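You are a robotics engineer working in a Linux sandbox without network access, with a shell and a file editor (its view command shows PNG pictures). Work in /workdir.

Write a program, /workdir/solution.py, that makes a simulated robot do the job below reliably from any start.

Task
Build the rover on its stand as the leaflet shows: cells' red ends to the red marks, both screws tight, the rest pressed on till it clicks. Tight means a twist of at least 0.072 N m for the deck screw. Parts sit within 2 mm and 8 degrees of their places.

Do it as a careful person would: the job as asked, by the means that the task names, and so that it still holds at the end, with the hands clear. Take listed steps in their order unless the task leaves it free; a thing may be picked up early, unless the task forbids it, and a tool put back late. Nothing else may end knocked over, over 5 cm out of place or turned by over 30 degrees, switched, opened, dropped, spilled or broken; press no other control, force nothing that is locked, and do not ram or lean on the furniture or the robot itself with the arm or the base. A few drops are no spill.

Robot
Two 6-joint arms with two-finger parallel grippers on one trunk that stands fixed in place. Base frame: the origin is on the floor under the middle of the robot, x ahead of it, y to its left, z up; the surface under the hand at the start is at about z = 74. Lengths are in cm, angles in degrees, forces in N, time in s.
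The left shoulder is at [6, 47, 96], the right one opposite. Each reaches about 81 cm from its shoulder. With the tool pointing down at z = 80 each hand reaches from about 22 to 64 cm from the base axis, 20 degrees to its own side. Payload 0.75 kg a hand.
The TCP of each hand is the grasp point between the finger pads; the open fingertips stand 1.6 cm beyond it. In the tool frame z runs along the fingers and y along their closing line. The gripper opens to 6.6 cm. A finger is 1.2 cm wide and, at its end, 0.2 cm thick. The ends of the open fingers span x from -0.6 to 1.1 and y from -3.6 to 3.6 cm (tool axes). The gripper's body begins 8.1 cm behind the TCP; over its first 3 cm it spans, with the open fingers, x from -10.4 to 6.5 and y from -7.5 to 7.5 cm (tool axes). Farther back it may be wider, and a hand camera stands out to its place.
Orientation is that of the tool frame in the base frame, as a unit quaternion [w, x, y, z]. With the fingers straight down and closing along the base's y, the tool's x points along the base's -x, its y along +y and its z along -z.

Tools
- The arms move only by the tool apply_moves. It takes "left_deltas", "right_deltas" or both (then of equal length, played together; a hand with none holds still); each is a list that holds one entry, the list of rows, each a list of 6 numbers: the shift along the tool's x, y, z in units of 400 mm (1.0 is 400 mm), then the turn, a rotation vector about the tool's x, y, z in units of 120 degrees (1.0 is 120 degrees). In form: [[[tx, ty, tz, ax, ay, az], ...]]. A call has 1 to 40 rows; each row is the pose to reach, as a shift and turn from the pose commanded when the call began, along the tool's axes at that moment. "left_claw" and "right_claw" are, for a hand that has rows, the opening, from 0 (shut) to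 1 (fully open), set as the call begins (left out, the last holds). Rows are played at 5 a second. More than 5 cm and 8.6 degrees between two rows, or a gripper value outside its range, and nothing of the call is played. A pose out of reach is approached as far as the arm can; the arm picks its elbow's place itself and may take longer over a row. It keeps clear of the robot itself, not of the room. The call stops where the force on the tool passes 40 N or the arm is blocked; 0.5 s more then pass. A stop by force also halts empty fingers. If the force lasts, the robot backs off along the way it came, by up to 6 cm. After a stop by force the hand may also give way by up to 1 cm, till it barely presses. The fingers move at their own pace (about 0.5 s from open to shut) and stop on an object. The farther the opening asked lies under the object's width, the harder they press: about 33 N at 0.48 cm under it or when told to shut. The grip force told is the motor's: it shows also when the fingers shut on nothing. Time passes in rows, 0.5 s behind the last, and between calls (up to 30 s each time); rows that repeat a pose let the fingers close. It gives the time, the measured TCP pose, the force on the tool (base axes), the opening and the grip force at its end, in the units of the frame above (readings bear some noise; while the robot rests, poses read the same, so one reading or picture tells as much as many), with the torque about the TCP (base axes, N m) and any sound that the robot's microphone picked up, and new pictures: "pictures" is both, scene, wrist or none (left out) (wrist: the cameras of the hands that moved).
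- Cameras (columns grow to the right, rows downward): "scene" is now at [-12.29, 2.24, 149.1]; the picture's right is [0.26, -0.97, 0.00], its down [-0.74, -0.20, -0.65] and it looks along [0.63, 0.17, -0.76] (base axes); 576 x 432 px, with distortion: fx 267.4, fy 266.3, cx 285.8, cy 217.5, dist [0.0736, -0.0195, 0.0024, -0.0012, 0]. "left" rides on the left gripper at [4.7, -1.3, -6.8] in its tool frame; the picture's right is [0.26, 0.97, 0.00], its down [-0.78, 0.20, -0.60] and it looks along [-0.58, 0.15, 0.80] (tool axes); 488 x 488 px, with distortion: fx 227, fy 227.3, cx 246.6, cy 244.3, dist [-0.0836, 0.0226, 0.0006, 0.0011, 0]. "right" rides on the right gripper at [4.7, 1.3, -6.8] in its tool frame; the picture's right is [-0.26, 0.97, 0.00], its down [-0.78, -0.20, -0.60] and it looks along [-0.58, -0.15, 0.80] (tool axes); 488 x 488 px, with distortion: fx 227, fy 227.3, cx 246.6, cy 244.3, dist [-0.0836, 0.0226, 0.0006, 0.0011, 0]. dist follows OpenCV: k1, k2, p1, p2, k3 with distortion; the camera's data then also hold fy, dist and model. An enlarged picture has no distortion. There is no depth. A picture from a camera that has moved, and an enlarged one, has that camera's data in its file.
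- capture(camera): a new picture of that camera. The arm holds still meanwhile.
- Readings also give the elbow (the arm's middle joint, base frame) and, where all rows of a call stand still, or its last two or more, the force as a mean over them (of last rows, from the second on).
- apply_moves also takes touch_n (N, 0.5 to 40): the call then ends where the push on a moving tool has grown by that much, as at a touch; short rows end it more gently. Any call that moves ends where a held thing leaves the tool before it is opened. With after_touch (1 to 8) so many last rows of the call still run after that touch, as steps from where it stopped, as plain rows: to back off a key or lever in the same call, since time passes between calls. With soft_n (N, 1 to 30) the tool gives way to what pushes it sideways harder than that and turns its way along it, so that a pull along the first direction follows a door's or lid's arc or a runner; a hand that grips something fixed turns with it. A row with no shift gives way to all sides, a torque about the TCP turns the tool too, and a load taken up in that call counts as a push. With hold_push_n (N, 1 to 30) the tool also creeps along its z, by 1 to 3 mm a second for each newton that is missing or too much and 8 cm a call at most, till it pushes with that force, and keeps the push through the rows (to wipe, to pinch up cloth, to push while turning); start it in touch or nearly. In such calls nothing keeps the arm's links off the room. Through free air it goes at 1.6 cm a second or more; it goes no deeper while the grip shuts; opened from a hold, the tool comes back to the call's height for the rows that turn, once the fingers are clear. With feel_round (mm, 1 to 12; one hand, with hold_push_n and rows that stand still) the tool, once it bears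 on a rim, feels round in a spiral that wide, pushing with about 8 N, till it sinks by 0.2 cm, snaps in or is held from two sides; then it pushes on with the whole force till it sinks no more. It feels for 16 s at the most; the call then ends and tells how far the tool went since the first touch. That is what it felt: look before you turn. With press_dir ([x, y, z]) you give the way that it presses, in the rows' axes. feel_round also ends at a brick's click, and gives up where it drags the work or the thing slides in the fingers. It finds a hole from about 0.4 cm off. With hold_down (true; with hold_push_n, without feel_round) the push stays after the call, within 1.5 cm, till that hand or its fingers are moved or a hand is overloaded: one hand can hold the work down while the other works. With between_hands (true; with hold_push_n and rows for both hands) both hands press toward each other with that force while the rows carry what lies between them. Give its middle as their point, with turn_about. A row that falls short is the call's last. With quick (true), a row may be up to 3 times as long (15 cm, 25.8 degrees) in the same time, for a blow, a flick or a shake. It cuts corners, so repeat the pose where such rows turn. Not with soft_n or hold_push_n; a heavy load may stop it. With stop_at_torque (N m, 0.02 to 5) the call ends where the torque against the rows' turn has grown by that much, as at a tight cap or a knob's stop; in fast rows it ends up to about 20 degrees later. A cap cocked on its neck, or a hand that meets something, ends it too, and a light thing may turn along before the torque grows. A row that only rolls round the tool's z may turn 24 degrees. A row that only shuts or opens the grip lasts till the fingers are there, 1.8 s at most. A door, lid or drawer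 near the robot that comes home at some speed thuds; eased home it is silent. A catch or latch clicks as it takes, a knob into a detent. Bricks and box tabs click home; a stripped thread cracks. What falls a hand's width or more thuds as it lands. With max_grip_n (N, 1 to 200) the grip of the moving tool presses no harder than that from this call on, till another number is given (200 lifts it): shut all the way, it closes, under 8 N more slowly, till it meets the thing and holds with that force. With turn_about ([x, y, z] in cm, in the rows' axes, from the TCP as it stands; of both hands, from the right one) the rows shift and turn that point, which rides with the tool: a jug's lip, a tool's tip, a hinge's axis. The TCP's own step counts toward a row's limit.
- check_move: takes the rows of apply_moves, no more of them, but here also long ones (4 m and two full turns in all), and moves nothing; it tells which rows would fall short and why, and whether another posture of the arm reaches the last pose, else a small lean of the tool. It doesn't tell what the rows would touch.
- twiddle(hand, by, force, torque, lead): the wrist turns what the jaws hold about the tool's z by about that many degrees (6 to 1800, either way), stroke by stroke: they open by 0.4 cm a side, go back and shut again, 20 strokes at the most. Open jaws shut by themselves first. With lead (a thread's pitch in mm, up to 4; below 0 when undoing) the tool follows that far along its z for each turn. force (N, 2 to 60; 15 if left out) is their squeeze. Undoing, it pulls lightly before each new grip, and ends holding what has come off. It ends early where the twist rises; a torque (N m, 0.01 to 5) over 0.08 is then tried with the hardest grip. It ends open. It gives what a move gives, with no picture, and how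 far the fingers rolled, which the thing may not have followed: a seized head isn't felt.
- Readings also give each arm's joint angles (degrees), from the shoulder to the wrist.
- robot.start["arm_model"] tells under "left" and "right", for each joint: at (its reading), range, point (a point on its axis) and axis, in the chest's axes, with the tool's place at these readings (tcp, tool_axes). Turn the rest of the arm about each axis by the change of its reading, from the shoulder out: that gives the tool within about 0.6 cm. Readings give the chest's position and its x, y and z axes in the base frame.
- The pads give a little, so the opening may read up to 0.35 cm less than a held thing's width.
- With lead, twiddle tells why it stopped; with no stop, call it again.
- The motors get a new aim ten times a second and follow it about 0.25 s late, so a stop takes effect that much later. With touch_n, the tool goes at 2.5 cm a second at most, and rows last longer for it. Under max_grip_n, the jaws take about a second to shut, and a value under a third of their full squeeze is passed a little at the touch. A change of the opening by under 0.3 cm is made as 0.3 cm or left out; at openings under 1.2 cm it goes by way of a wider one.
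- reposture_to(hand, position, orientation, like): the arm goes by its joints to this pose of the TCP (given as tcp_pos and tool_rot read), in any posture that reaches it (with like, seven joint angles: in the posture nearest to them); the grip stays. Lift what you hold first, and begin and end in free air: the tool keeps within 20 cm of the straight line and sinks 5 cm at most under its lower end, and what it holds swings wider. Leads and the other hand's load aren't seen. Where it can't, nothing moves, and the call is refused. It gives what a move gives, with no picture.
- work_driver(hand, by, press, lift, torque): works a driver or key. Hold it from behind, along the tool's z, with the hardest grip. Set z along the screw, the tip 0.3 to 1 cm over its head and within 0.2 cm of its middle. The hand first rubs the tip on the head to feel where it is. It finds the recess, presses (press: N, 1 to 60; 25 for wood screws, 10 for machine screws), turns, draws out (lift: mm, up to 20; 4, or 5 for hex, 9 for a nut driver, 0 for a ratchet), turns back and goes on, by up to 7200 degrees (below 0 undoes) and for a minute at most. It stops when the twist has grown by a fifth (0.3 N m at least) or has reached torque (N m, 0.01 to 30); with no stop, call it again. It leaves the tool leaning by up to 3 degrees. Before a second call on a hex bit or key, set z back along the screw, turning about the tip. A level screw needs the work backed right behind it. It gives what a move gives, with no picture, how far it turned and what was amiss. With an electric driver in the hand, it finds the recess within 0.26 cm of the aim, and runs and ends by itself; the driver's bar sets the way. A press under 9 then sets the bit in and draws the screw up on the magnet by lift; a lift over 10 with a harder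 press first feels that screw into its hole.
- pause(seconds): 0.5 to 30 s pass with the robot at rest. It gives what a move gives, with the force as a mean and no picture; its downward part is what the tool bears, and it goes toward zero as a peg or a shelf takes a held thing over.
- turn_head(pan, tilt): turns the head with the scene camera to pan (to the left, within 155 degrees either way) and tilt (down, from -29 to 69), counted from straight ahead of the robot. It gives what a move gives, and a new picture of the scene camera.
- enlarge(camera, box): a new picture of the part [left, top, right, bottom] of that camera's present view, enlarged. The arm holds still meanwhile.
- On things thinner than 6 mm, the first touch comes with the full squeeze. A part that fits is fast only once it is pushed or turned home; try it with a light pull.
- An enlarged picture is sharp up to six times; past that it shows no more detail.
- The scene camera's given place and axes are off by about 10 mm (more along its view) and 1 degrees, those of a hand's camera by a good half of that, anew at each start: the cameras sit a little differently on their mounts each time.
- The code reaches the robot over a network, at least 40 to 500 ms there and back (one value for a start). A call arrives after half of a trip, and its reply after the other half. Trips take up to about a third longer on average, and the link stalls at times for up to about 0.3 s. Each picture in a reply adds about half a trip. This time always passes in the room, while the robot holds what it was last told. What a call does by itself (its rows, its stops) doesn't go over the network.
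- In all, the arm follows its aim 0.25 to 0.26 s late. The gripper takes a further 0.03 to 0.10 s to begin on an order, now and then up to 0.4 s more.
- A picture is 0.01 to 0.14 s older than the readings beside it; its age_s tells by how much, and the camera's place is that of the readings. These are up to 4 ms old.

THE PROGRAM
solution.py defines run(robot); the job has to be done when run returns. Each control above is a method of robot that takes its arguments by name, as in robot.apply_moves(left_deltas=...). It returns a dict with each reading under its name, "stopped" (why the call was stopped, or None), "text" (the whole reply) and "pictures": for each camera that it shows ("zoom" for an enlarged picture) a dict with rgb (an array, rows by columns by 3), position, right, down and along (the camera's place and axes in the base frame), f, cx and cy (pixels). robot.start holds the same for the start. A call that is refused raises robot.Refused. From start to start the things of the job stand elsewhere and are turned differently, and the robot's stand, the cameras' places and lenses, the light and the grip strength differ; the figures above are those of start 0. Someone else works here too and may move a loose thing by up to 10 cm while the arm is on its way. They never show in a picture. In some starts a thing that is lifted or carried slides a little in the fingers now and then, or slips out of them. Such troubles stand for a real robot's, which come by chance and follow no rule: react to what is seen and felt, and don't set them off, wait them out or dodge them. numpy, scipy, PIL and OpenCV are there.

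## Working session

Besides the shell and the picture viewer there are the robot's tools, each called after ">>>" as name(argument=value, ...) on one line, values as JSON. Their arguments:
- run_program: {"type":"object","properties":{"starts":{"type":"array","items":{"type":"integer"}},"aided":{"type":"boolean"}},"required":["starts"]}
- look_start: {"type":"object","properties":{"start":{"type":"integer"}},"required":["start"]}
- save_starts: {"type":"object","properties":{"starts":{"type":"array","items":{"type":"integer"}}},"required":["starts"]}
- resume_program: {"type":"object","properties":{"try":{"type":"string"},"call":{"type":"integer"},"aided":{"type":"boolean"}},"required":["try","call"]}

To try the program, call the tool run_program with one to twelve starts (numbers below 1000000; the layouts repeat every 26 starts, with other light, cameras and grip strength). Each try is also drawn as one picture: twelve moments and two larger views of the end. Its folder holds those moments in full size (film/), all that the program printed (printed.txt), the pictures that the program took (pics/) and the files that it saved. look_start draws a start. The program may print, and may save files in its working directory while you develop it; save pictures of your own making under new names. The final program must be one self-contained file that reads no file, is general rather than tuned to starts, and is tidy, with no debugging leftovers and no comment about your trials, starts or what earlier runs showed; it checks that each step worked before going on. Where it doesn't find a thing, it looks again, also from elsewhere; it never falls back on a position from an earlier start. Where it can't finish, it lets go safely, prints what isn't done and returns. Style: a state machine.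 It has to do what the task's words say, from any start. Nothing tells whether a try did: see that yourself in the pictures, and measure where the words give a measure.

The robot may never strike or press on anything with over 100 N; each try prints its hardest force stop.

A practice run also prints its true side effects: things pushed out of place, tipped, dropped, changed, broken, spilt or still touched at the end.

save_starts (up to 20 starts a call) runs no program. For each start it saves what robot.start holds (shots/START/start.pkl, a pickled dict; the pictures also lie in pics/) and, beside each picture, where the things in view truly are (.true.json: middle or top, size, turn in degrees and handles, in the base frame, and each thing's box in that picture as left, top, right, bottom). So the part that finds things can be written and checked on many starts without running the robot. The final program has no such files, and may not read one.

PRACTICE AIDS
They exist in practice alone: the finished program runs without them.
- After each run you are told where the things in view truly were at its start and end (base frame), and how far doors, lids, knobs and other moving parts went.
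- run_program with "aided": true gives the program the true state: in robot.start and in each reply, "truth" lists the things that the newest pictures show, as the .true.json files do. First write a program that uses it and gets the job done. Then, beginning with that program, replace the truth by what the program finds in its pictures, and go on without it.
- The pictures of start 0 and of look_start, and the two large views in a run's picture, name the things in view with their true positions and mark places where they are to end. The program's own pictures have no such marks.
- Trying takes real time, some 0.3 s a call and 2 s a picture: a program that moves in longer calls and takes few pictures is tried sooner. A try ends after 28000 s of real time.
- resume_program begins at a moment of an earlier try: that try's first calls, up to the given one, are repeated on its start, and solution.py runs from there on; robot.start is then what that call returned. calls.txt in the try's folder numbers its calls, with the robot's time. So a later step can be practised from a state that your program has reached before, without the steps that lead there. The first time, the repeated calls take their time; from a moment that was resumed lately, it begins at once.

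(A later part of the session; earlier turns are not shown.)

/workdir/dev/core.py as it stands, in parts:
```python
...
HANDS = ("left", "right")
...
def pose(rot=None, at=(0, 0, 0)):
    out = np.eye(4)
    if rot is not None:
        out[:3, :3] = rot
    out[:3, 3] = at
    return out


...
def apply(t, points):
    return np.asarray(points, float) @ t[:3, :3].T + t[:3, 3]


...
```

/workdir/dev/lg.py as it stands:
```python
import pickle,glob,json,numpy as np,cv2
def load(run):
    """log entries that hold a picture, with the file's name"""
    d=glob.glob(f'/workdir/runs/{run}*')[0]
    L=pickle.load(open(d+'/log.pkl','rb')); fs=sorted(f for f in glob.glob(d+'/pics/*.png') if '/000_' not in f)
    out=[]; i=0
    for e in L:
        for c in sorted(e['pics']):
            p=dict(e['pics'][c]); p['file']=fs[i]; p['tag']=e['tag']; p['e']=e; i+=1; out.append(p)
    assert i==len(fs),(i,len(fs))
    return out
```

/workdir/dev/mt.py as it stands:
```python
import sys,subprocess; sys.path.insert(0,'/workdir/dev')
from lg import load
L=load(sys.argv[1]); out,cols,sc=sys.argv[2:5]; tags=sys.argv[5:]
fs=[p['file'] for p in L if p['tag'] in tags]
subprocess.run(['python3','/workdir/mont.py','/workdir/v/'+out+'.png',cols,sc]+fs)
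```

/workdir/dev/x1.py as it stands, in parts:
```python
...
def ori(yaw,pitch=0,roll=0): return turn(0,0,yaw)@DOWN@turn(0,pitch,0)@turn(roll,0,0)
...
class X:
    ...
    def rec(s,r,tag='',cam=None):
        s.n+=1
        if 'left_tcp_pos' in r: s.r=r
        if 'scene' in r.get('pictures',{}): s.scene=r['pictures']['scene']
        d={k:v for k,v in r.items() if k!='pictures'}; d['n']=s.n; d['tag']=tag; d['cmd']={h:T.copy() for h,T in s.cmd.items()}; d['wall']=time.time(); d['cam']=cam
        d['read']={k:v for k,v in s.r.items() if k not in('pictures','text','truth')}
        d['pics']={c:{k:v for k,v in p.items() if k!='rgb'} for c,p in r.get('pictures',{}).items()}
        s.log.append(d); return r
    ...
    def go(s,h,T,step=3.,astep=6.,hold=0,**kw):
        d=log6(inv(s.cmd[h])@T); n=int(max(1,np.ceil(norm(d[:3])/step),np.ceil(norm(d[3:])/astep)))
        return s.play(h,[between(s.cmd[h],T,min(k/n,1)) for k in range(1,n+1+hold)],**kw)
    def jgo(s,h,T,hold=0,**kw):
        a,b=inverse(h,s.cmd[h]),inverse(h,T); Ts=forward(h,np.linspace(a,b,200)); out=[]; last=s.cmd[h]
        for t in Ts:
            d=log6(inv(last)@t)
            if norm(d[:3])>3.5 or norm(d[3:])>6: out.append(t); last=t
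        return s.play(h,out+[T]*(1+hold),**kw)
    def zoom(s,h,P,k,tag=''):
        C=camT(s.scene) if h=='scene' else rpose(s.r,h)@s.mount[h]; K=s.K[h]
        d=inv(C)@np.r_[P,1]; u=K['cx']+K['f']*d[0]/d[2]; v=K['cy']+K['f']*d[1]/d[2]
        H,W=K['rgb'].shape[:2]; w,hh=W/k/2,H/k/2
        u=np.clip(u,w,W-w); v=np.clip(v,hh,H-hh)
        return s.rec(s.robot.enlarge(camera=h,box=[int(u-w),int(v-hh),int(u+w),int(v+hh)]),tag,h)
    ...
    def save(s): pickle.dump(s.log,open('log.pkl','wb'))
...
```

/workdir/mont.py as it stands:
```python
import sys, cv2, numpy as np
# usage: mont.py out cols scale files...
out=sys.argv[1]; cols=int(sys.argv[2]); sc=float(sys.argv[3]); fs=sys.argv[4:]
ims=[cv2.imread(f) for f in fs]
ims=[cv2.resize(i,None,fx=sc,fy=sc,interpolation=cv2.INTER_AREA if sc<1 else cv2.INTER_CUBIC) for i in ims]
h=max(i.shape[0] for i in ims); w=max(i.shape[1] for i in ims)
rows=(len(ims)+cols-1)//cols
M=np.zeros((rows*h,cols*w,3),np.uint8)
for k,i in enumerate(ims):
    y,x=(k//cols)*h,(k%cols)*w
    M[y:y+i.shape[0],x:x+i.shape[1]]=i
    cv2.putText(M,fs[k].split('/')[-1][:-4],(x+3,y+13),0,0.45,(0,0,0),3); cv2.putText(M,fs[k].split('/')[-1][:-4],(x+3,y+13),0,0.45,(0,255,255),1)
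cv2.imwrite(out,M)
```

View /workdir/start0/pics/000_scene.png

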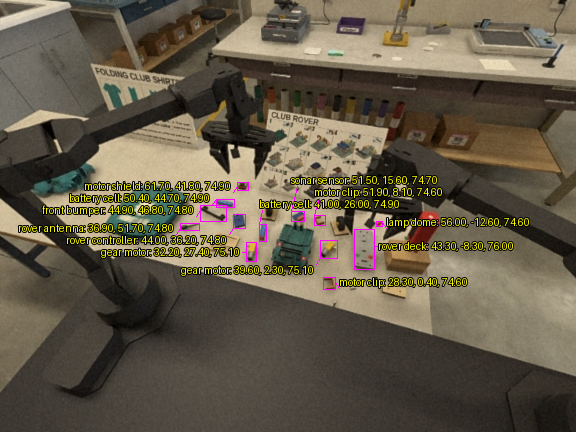

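```bash
cd /workdir; ls v runs/006_start0 runs/006_start0/pics | head -120; cat shots/0/pics/000_scene.true.json | head -c 3000; ls shots/0 shots/0/pics; cat runs/007_start0/calls.txt | head -20
```

```text
runs/006_start0:
calls.txt
film
film.png
log.pkl
pics
printed.txt
solution.py

runs/006_start0/pics:
000_left.json
000_left.png
000_right.json
000_right.png
000_scene.json
000_scene.png
005_zoom.json
005_zoom.png
010_zoom.json
010_zoom.png
015_zoom.json
015_zoom.png
020_zoom.json
020_zoom.png
025_zoom.json
025_zoom.png
030_zoom.json
030_zoom.png
035_zoom.json
035_zoom.png
040_zoom.json
040_zoom.png
045_zoom.json
045_zoom.png
050_zoom.json
050_zoom.png
055_zoom.json
055_zoom.png
060_zoom.json
060_zoom.png
065_zoom.json
065_zoom.png
070_zoom.json
070_zoom.png
075_zoom.json
075_zoom.png
080_zoom.json
080_zoom.png
085_zoom.json
085_zoom.png
090_zoom.json
090_zoom.png
095_zoom.json
095_zoom.png
099_zoom.json
099_zoom.png
104_zoom.json
104_zoom.png
109_zoom.json
109_zoom.png
113_zoom.json
113_zoom.png
118_zoom.json
118_zoom.png
123_zoom.json
123_zoom.png
127_zoom.json
127_zoom.png
132_zoom.json
132_zoom.png
136_zoom.json
136_zoom.png
141_zoom.json
141_zoom.png
146_zoom.json
146_zoom.png
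150_zoom.json
150_zoom.png
155_zoom.json
155_zoom.png
159_zoom.json
159_zoom.png
164_zoom.json
164_zoom.png
168_zoom.json
168_zoom.png
173_zoom.json
173_zoom.png
177_zoom.json
177_zoom.png
182_zoom.json
182_zoom.png
186_zoom.json
186_zoom.png
190_zoom.json
190_zoom.png
195_zoom.json
195_zoom.png
200_zoom.json
200_zoom.png
204_zoom.json
204_zoom.png
208_zoom.json
208_zoom.png
213_zoom.json
213_zoom.png
217_zoom.json
217_zoom.png
221_zoom.json
221_zoom.png
226_zoom.json
226_zoom.png
230_zoom.json
230_zoom.png
235_zoom.json
235_zoom.png
239_zoom.json
239_zoom.png
243_zoom.json
243_zoom.png
{"time_s": 0.0, "things": [{"name": "gear motor", "centre": [32.2, 27.4, 75.1], "size": [6.2, 2.2, 3.2], "yaw": -171.0, "tilt": 90, "foot_top_z": [74.0, 76.2], "box": [246, 242, 256, 261]}, {"name": "gear motor", "centre": [39.6, 2.3, 75.1], "size": [6.2, 2.2, 3.2], "yaw": 159.0, "tilt": 90, "foot_top_z": [74.0, 76.2], "box": [320, 240, 337, 258]}, {"name": "battery cell", "centre": [41.0, 26.0, 74.9], "size": [6.5, 1.8, 1.8], "yaw": -168.0, "tilt": 0, "foot_top_z": [74.0, 75.8], "box": [259, 224, 266, 241]}, {"name": "battery cell", "centre": [50.4, 44.7, 74.9], "size": [6.5, 1.8, 1.8], "yaw": 89.0, "tilt": 0, "foot_top_z": [74.0, 75.8], "box": [216, 199, 234, 207]}, {"name": "rover deck", "centre": [43.3, -8.3, 76.0], "size": [5.8, 14.6, 1.6], "yaw": -85.0, "tilt": 0, "foot_top_z": [75.2, 76.8], "box": [354, 229, 374, 269]}, {"name": "motor clip", "centre": [28.3, 0.4, 74.6], "size": [3.4, 1.2, 2.7], "yaw": 22.0, "tilt": 90, "foot_top_z": [74.0, 75.2], "box": [323, 277, 335, 289]}, {"name": "motor clip", "centre": [51.9, 8.1, 74.6], "size": [3.4, 1.2, 2.7], "yaw": -146.0, "tilt": 90, "foot_top_z": [74.0, 75.2], "box": [314, 215, 325, 225]}, {"name": "front bumper", "centre": [44.9, 46.8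, 74.8], "size": [10.8, 2.3, 1.6], "yaw": -106.0, "tilt": 0, "foot_top_z": [74.0, 75.6], "box": [200, 205, 226, 221]}, {"name": "deck screw", "centre": [22.5, -2.2, 74.3], "size": [0.9, 0.9, 1.7], "yaw": -131.0, "tilt": 79, "foot_top_z": [73.6, 75.1]}, {"name": "deck screw", "centre": [28.7, -6.8, 74.3], "size": [0.9, 0.9, 1.7], "yaw": -122.0, "tilt": 79, "foot_top_z": [73.6, 75.1]}, {"name": "rover controller", "centre": [44.0, 36.2, 74.8], "size": [3.8, 5.6, 1.6], "yaw": -58.0, "tilt": 0, "foot_top_z": [74.0, 75.6], "box": [233, 214, 245, 228]}, {"name": "motor shield", "centre": [61.7, 41.8, 74.9], "size": [3.4, 3.6, 1.8], "yaw": -172.0, "tilt": 0, "foot_top_z": [74.0, 75.8], "box": [237, 182, 248, 190]}, {"name": "sonar sensor", "centre": [51.5, 15.6, 74.7], "size": [4.5, 1.4, 3.1], "yaw": 140.0, "tilt": 90, "foot_top_z": [74.0, 75.4], "box": [291, 211, 304, 221]}, {"name": "lamp dome", "centre": [52.3, -22.1, 74.6], "size": [1.3, 1.3, 2.0], "yaw": 103.0, "tilt": 90, "foot_top_z": [74.0, 75.3]}, {"name": "lamp dome", "centre": [56.0, -12.6, 74.6], "size": [1.3, 1.3, 2.0], "yaw": 141.0, "tilt": 90, "foot_top_z": [74.0, 75.3], "box": [376, 221, 382, 226]}, {"name": "rover antenna", "centre": [36.9, 51.7, 74.8], "size": [1.6, 1.6, 6.0], "yaw": -56.0, "tilt": 90, "foot_top_z": [74.0, 75.6], "box": [180, 223, 199, 230]}]}shots/0:
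pics
start.pkl

shots/0/pics:
000_left.json
000_left.png
000_left.true.json
000_right.json
000_right.png
000_right.true.json
000_scene.json
000_scene.png
000_scene.true.json
1 1.5 s apply_moves
2 7.3 s apply_moves
3 8.7 s apply_moves
4 12.9 s apply_moves
5 13.8 s apply_moves
6 14.1 s enlarge
7 15.2 s apply_moves
8 18.0 s apply_moves
9 18.2 s enlarge
10 20.7 s apply_moves
11 21.0 s enlarge
12 22.7 s apply_moves
13 23.0 s enlarge
14 24.1 s apply_moves
15 24.4 s enlarge
16 26.8 s apply_moves
17 27.1 s enlarge
18 29.6 s apply_moves
19 29.8 s enlarge
20 33.9 s apply_moves
```

```bash
cd /workdir; ls v; python3 dev/mt.py 006 st 3 1 stand leafz; python3 -c "
import sys; sys.path.insert(0,'dev')
from lg import load
import collections
for r in ('004','006','007'):
    print(r,collections.Counter(p['tag'] for p in load(r)))
"
```

```text
a.png
b.png
c.png
004 Counter({'chassis': 20, 'leaflet': 5, 'grip': 2, '': 1})
006 Counter({'leafz': 15, 'cell': 6, 'wheel': 6, 'controller': 6, 'bumper': 6, 'clip': 6, 'screw': 6, 'motor': 5, 'antenna': 5, 'deck': 4, 'sonar': 3, 'shield': 3, 'stand': 3, 'dome': 2, '': 1})
007 Counter({'step': 46, 'finger': 7, 'own': 4})
```

View /workdir/v/st.png

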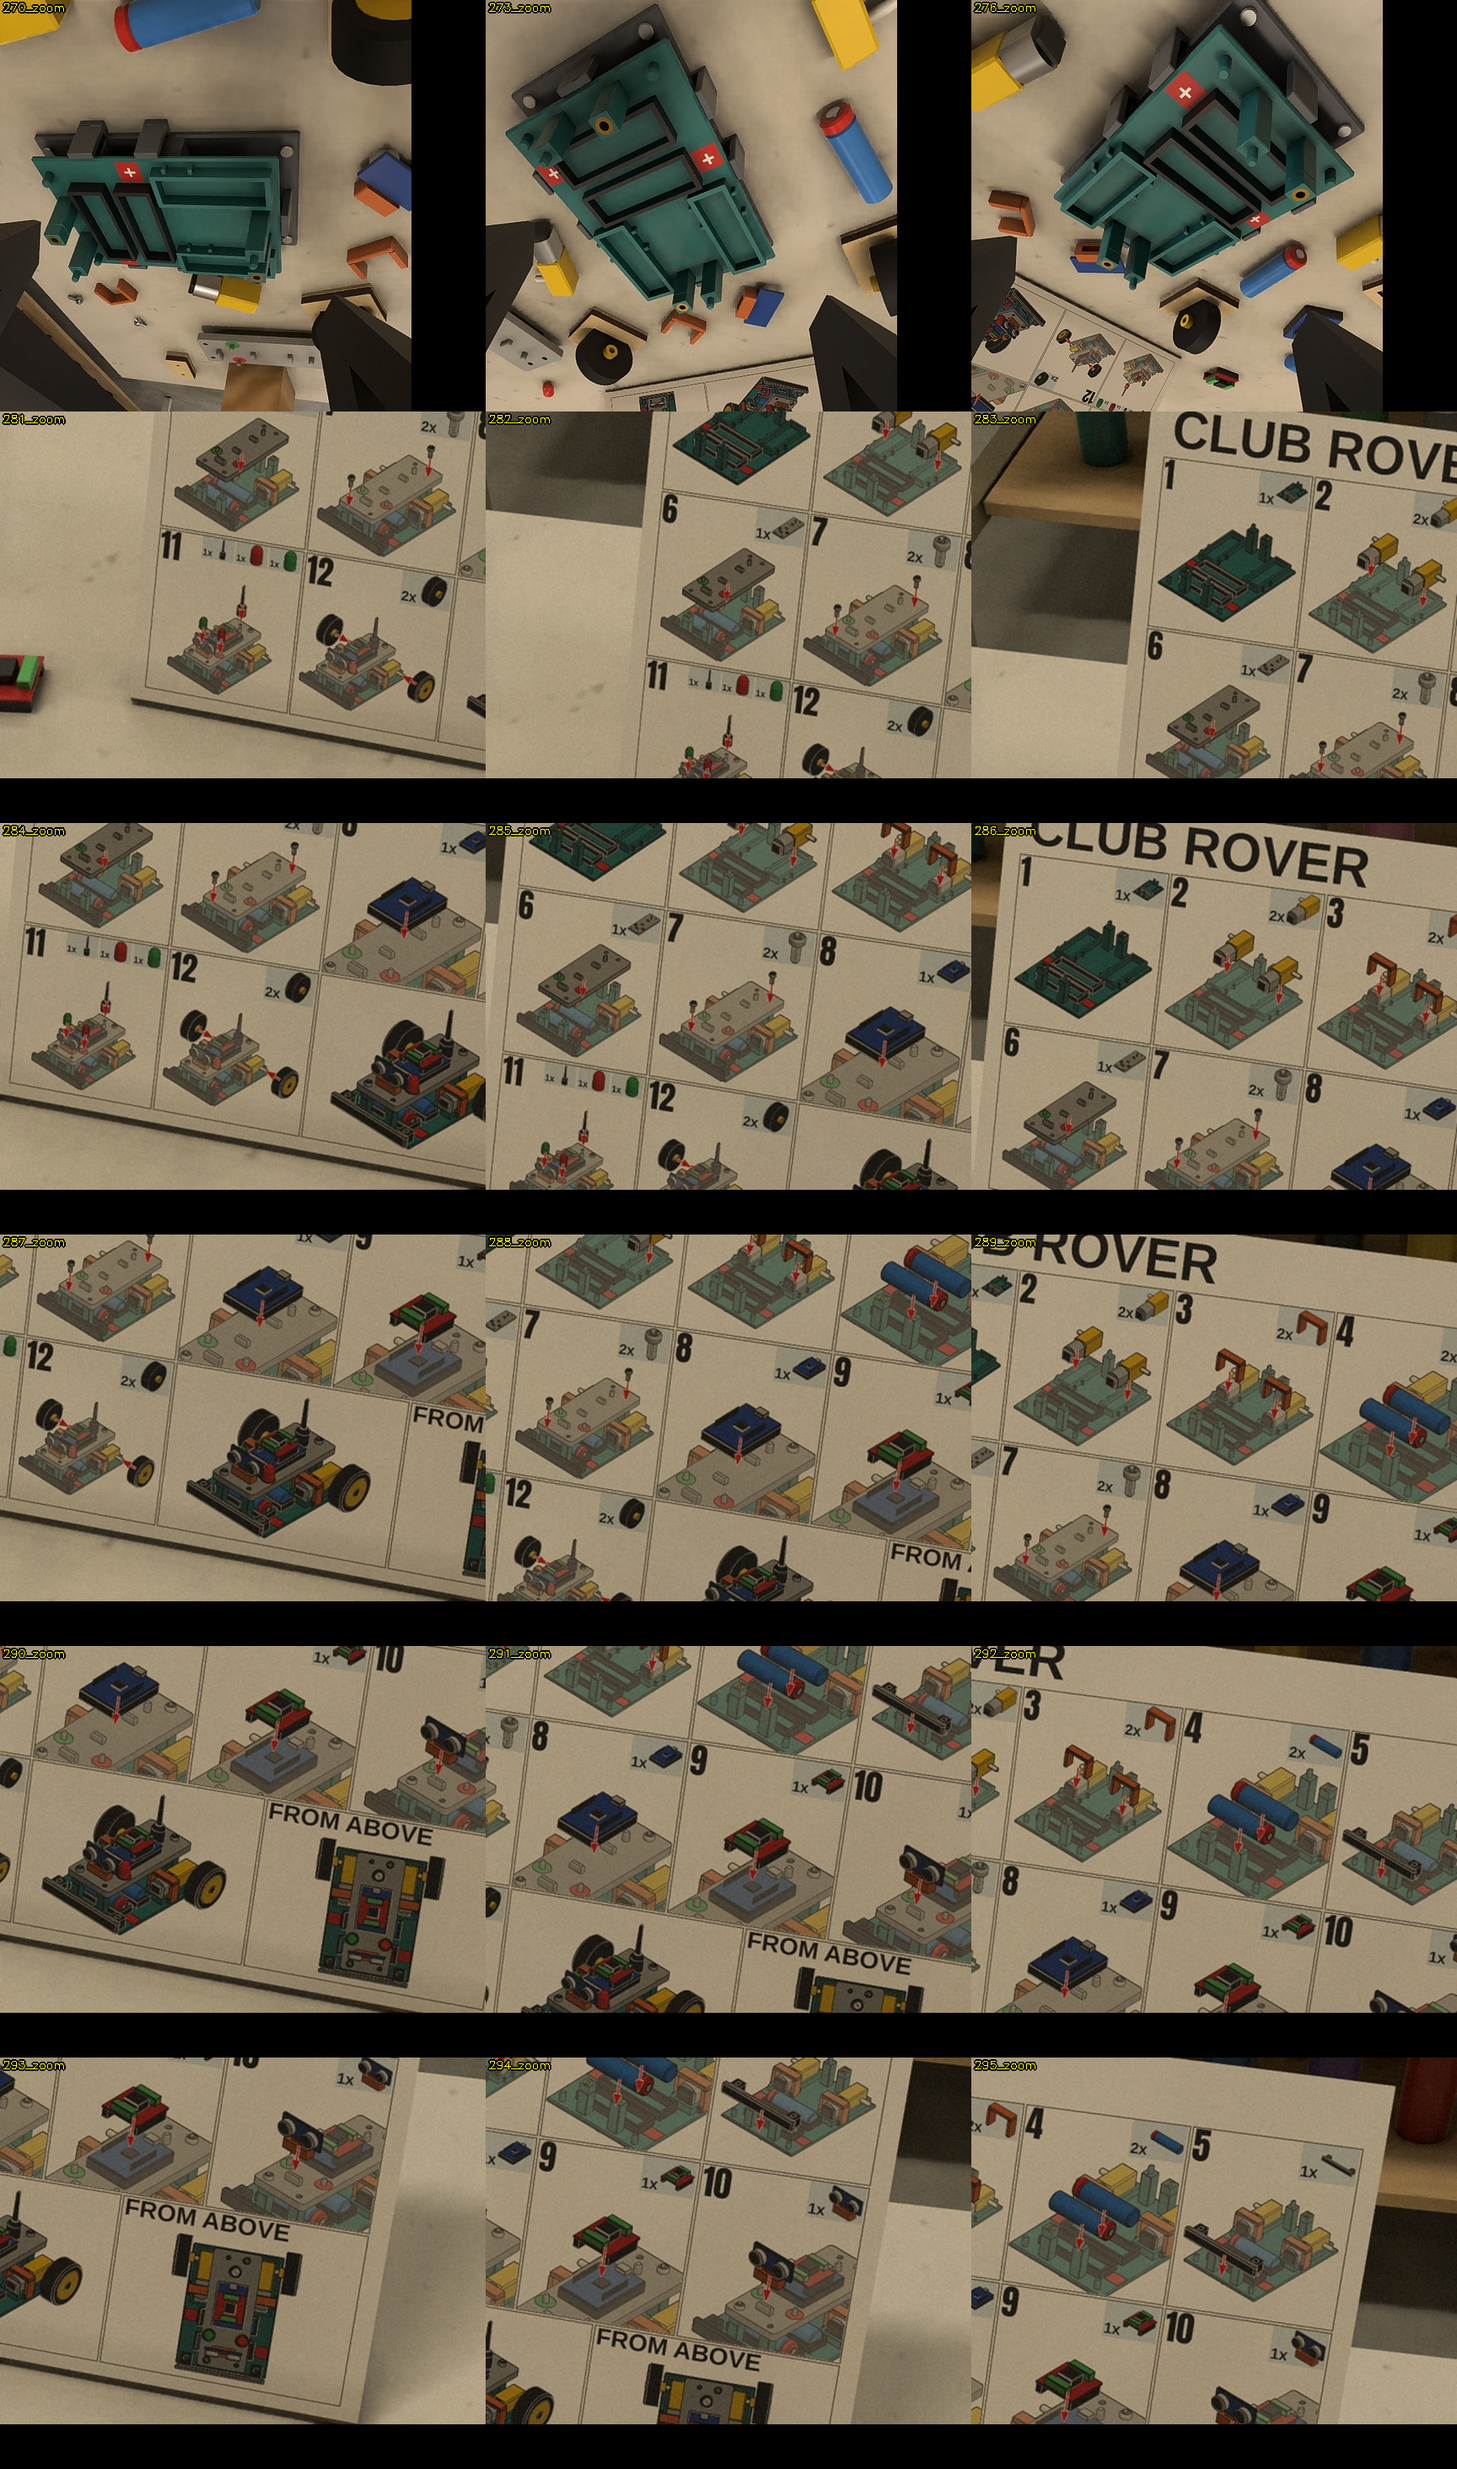

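```bash
cd /workdir; cat > dev/e4.py <<'EOF'
def run(robot):
    x=X(robot); t0=time.time()
    try:
        for h,s in(('left',1),('right',-1)):
            T=x.cmd[h].copy(); T[2,3]=112; x.go(h,T)
            x.jgo(h,pose(ori(0,0),(32,s*50,112)),hold=1)
        x.rec(robot.turn_head(pan=0,tilt=52),'head')
        for px in (26,45,70):
            for py in np.linspace(-1,1,5)*(52+px*.2):
                x.zoom('scene',(px,py,74),5,'tile')
        for h in HANDS:
            x.rec(robot.capture(camera=h),'own',h)
            x.zoom(h,apply(x.cmd[h],(0,0,1)),1.2,'ownz')
    finally:
        x.save(); print('wall',round(t0%10000,1),round(time.time()-t0,1))
EOF
cat dev/core.py dev/x1.py dev/e4.py > solution.py
```

```text
(no output)
```

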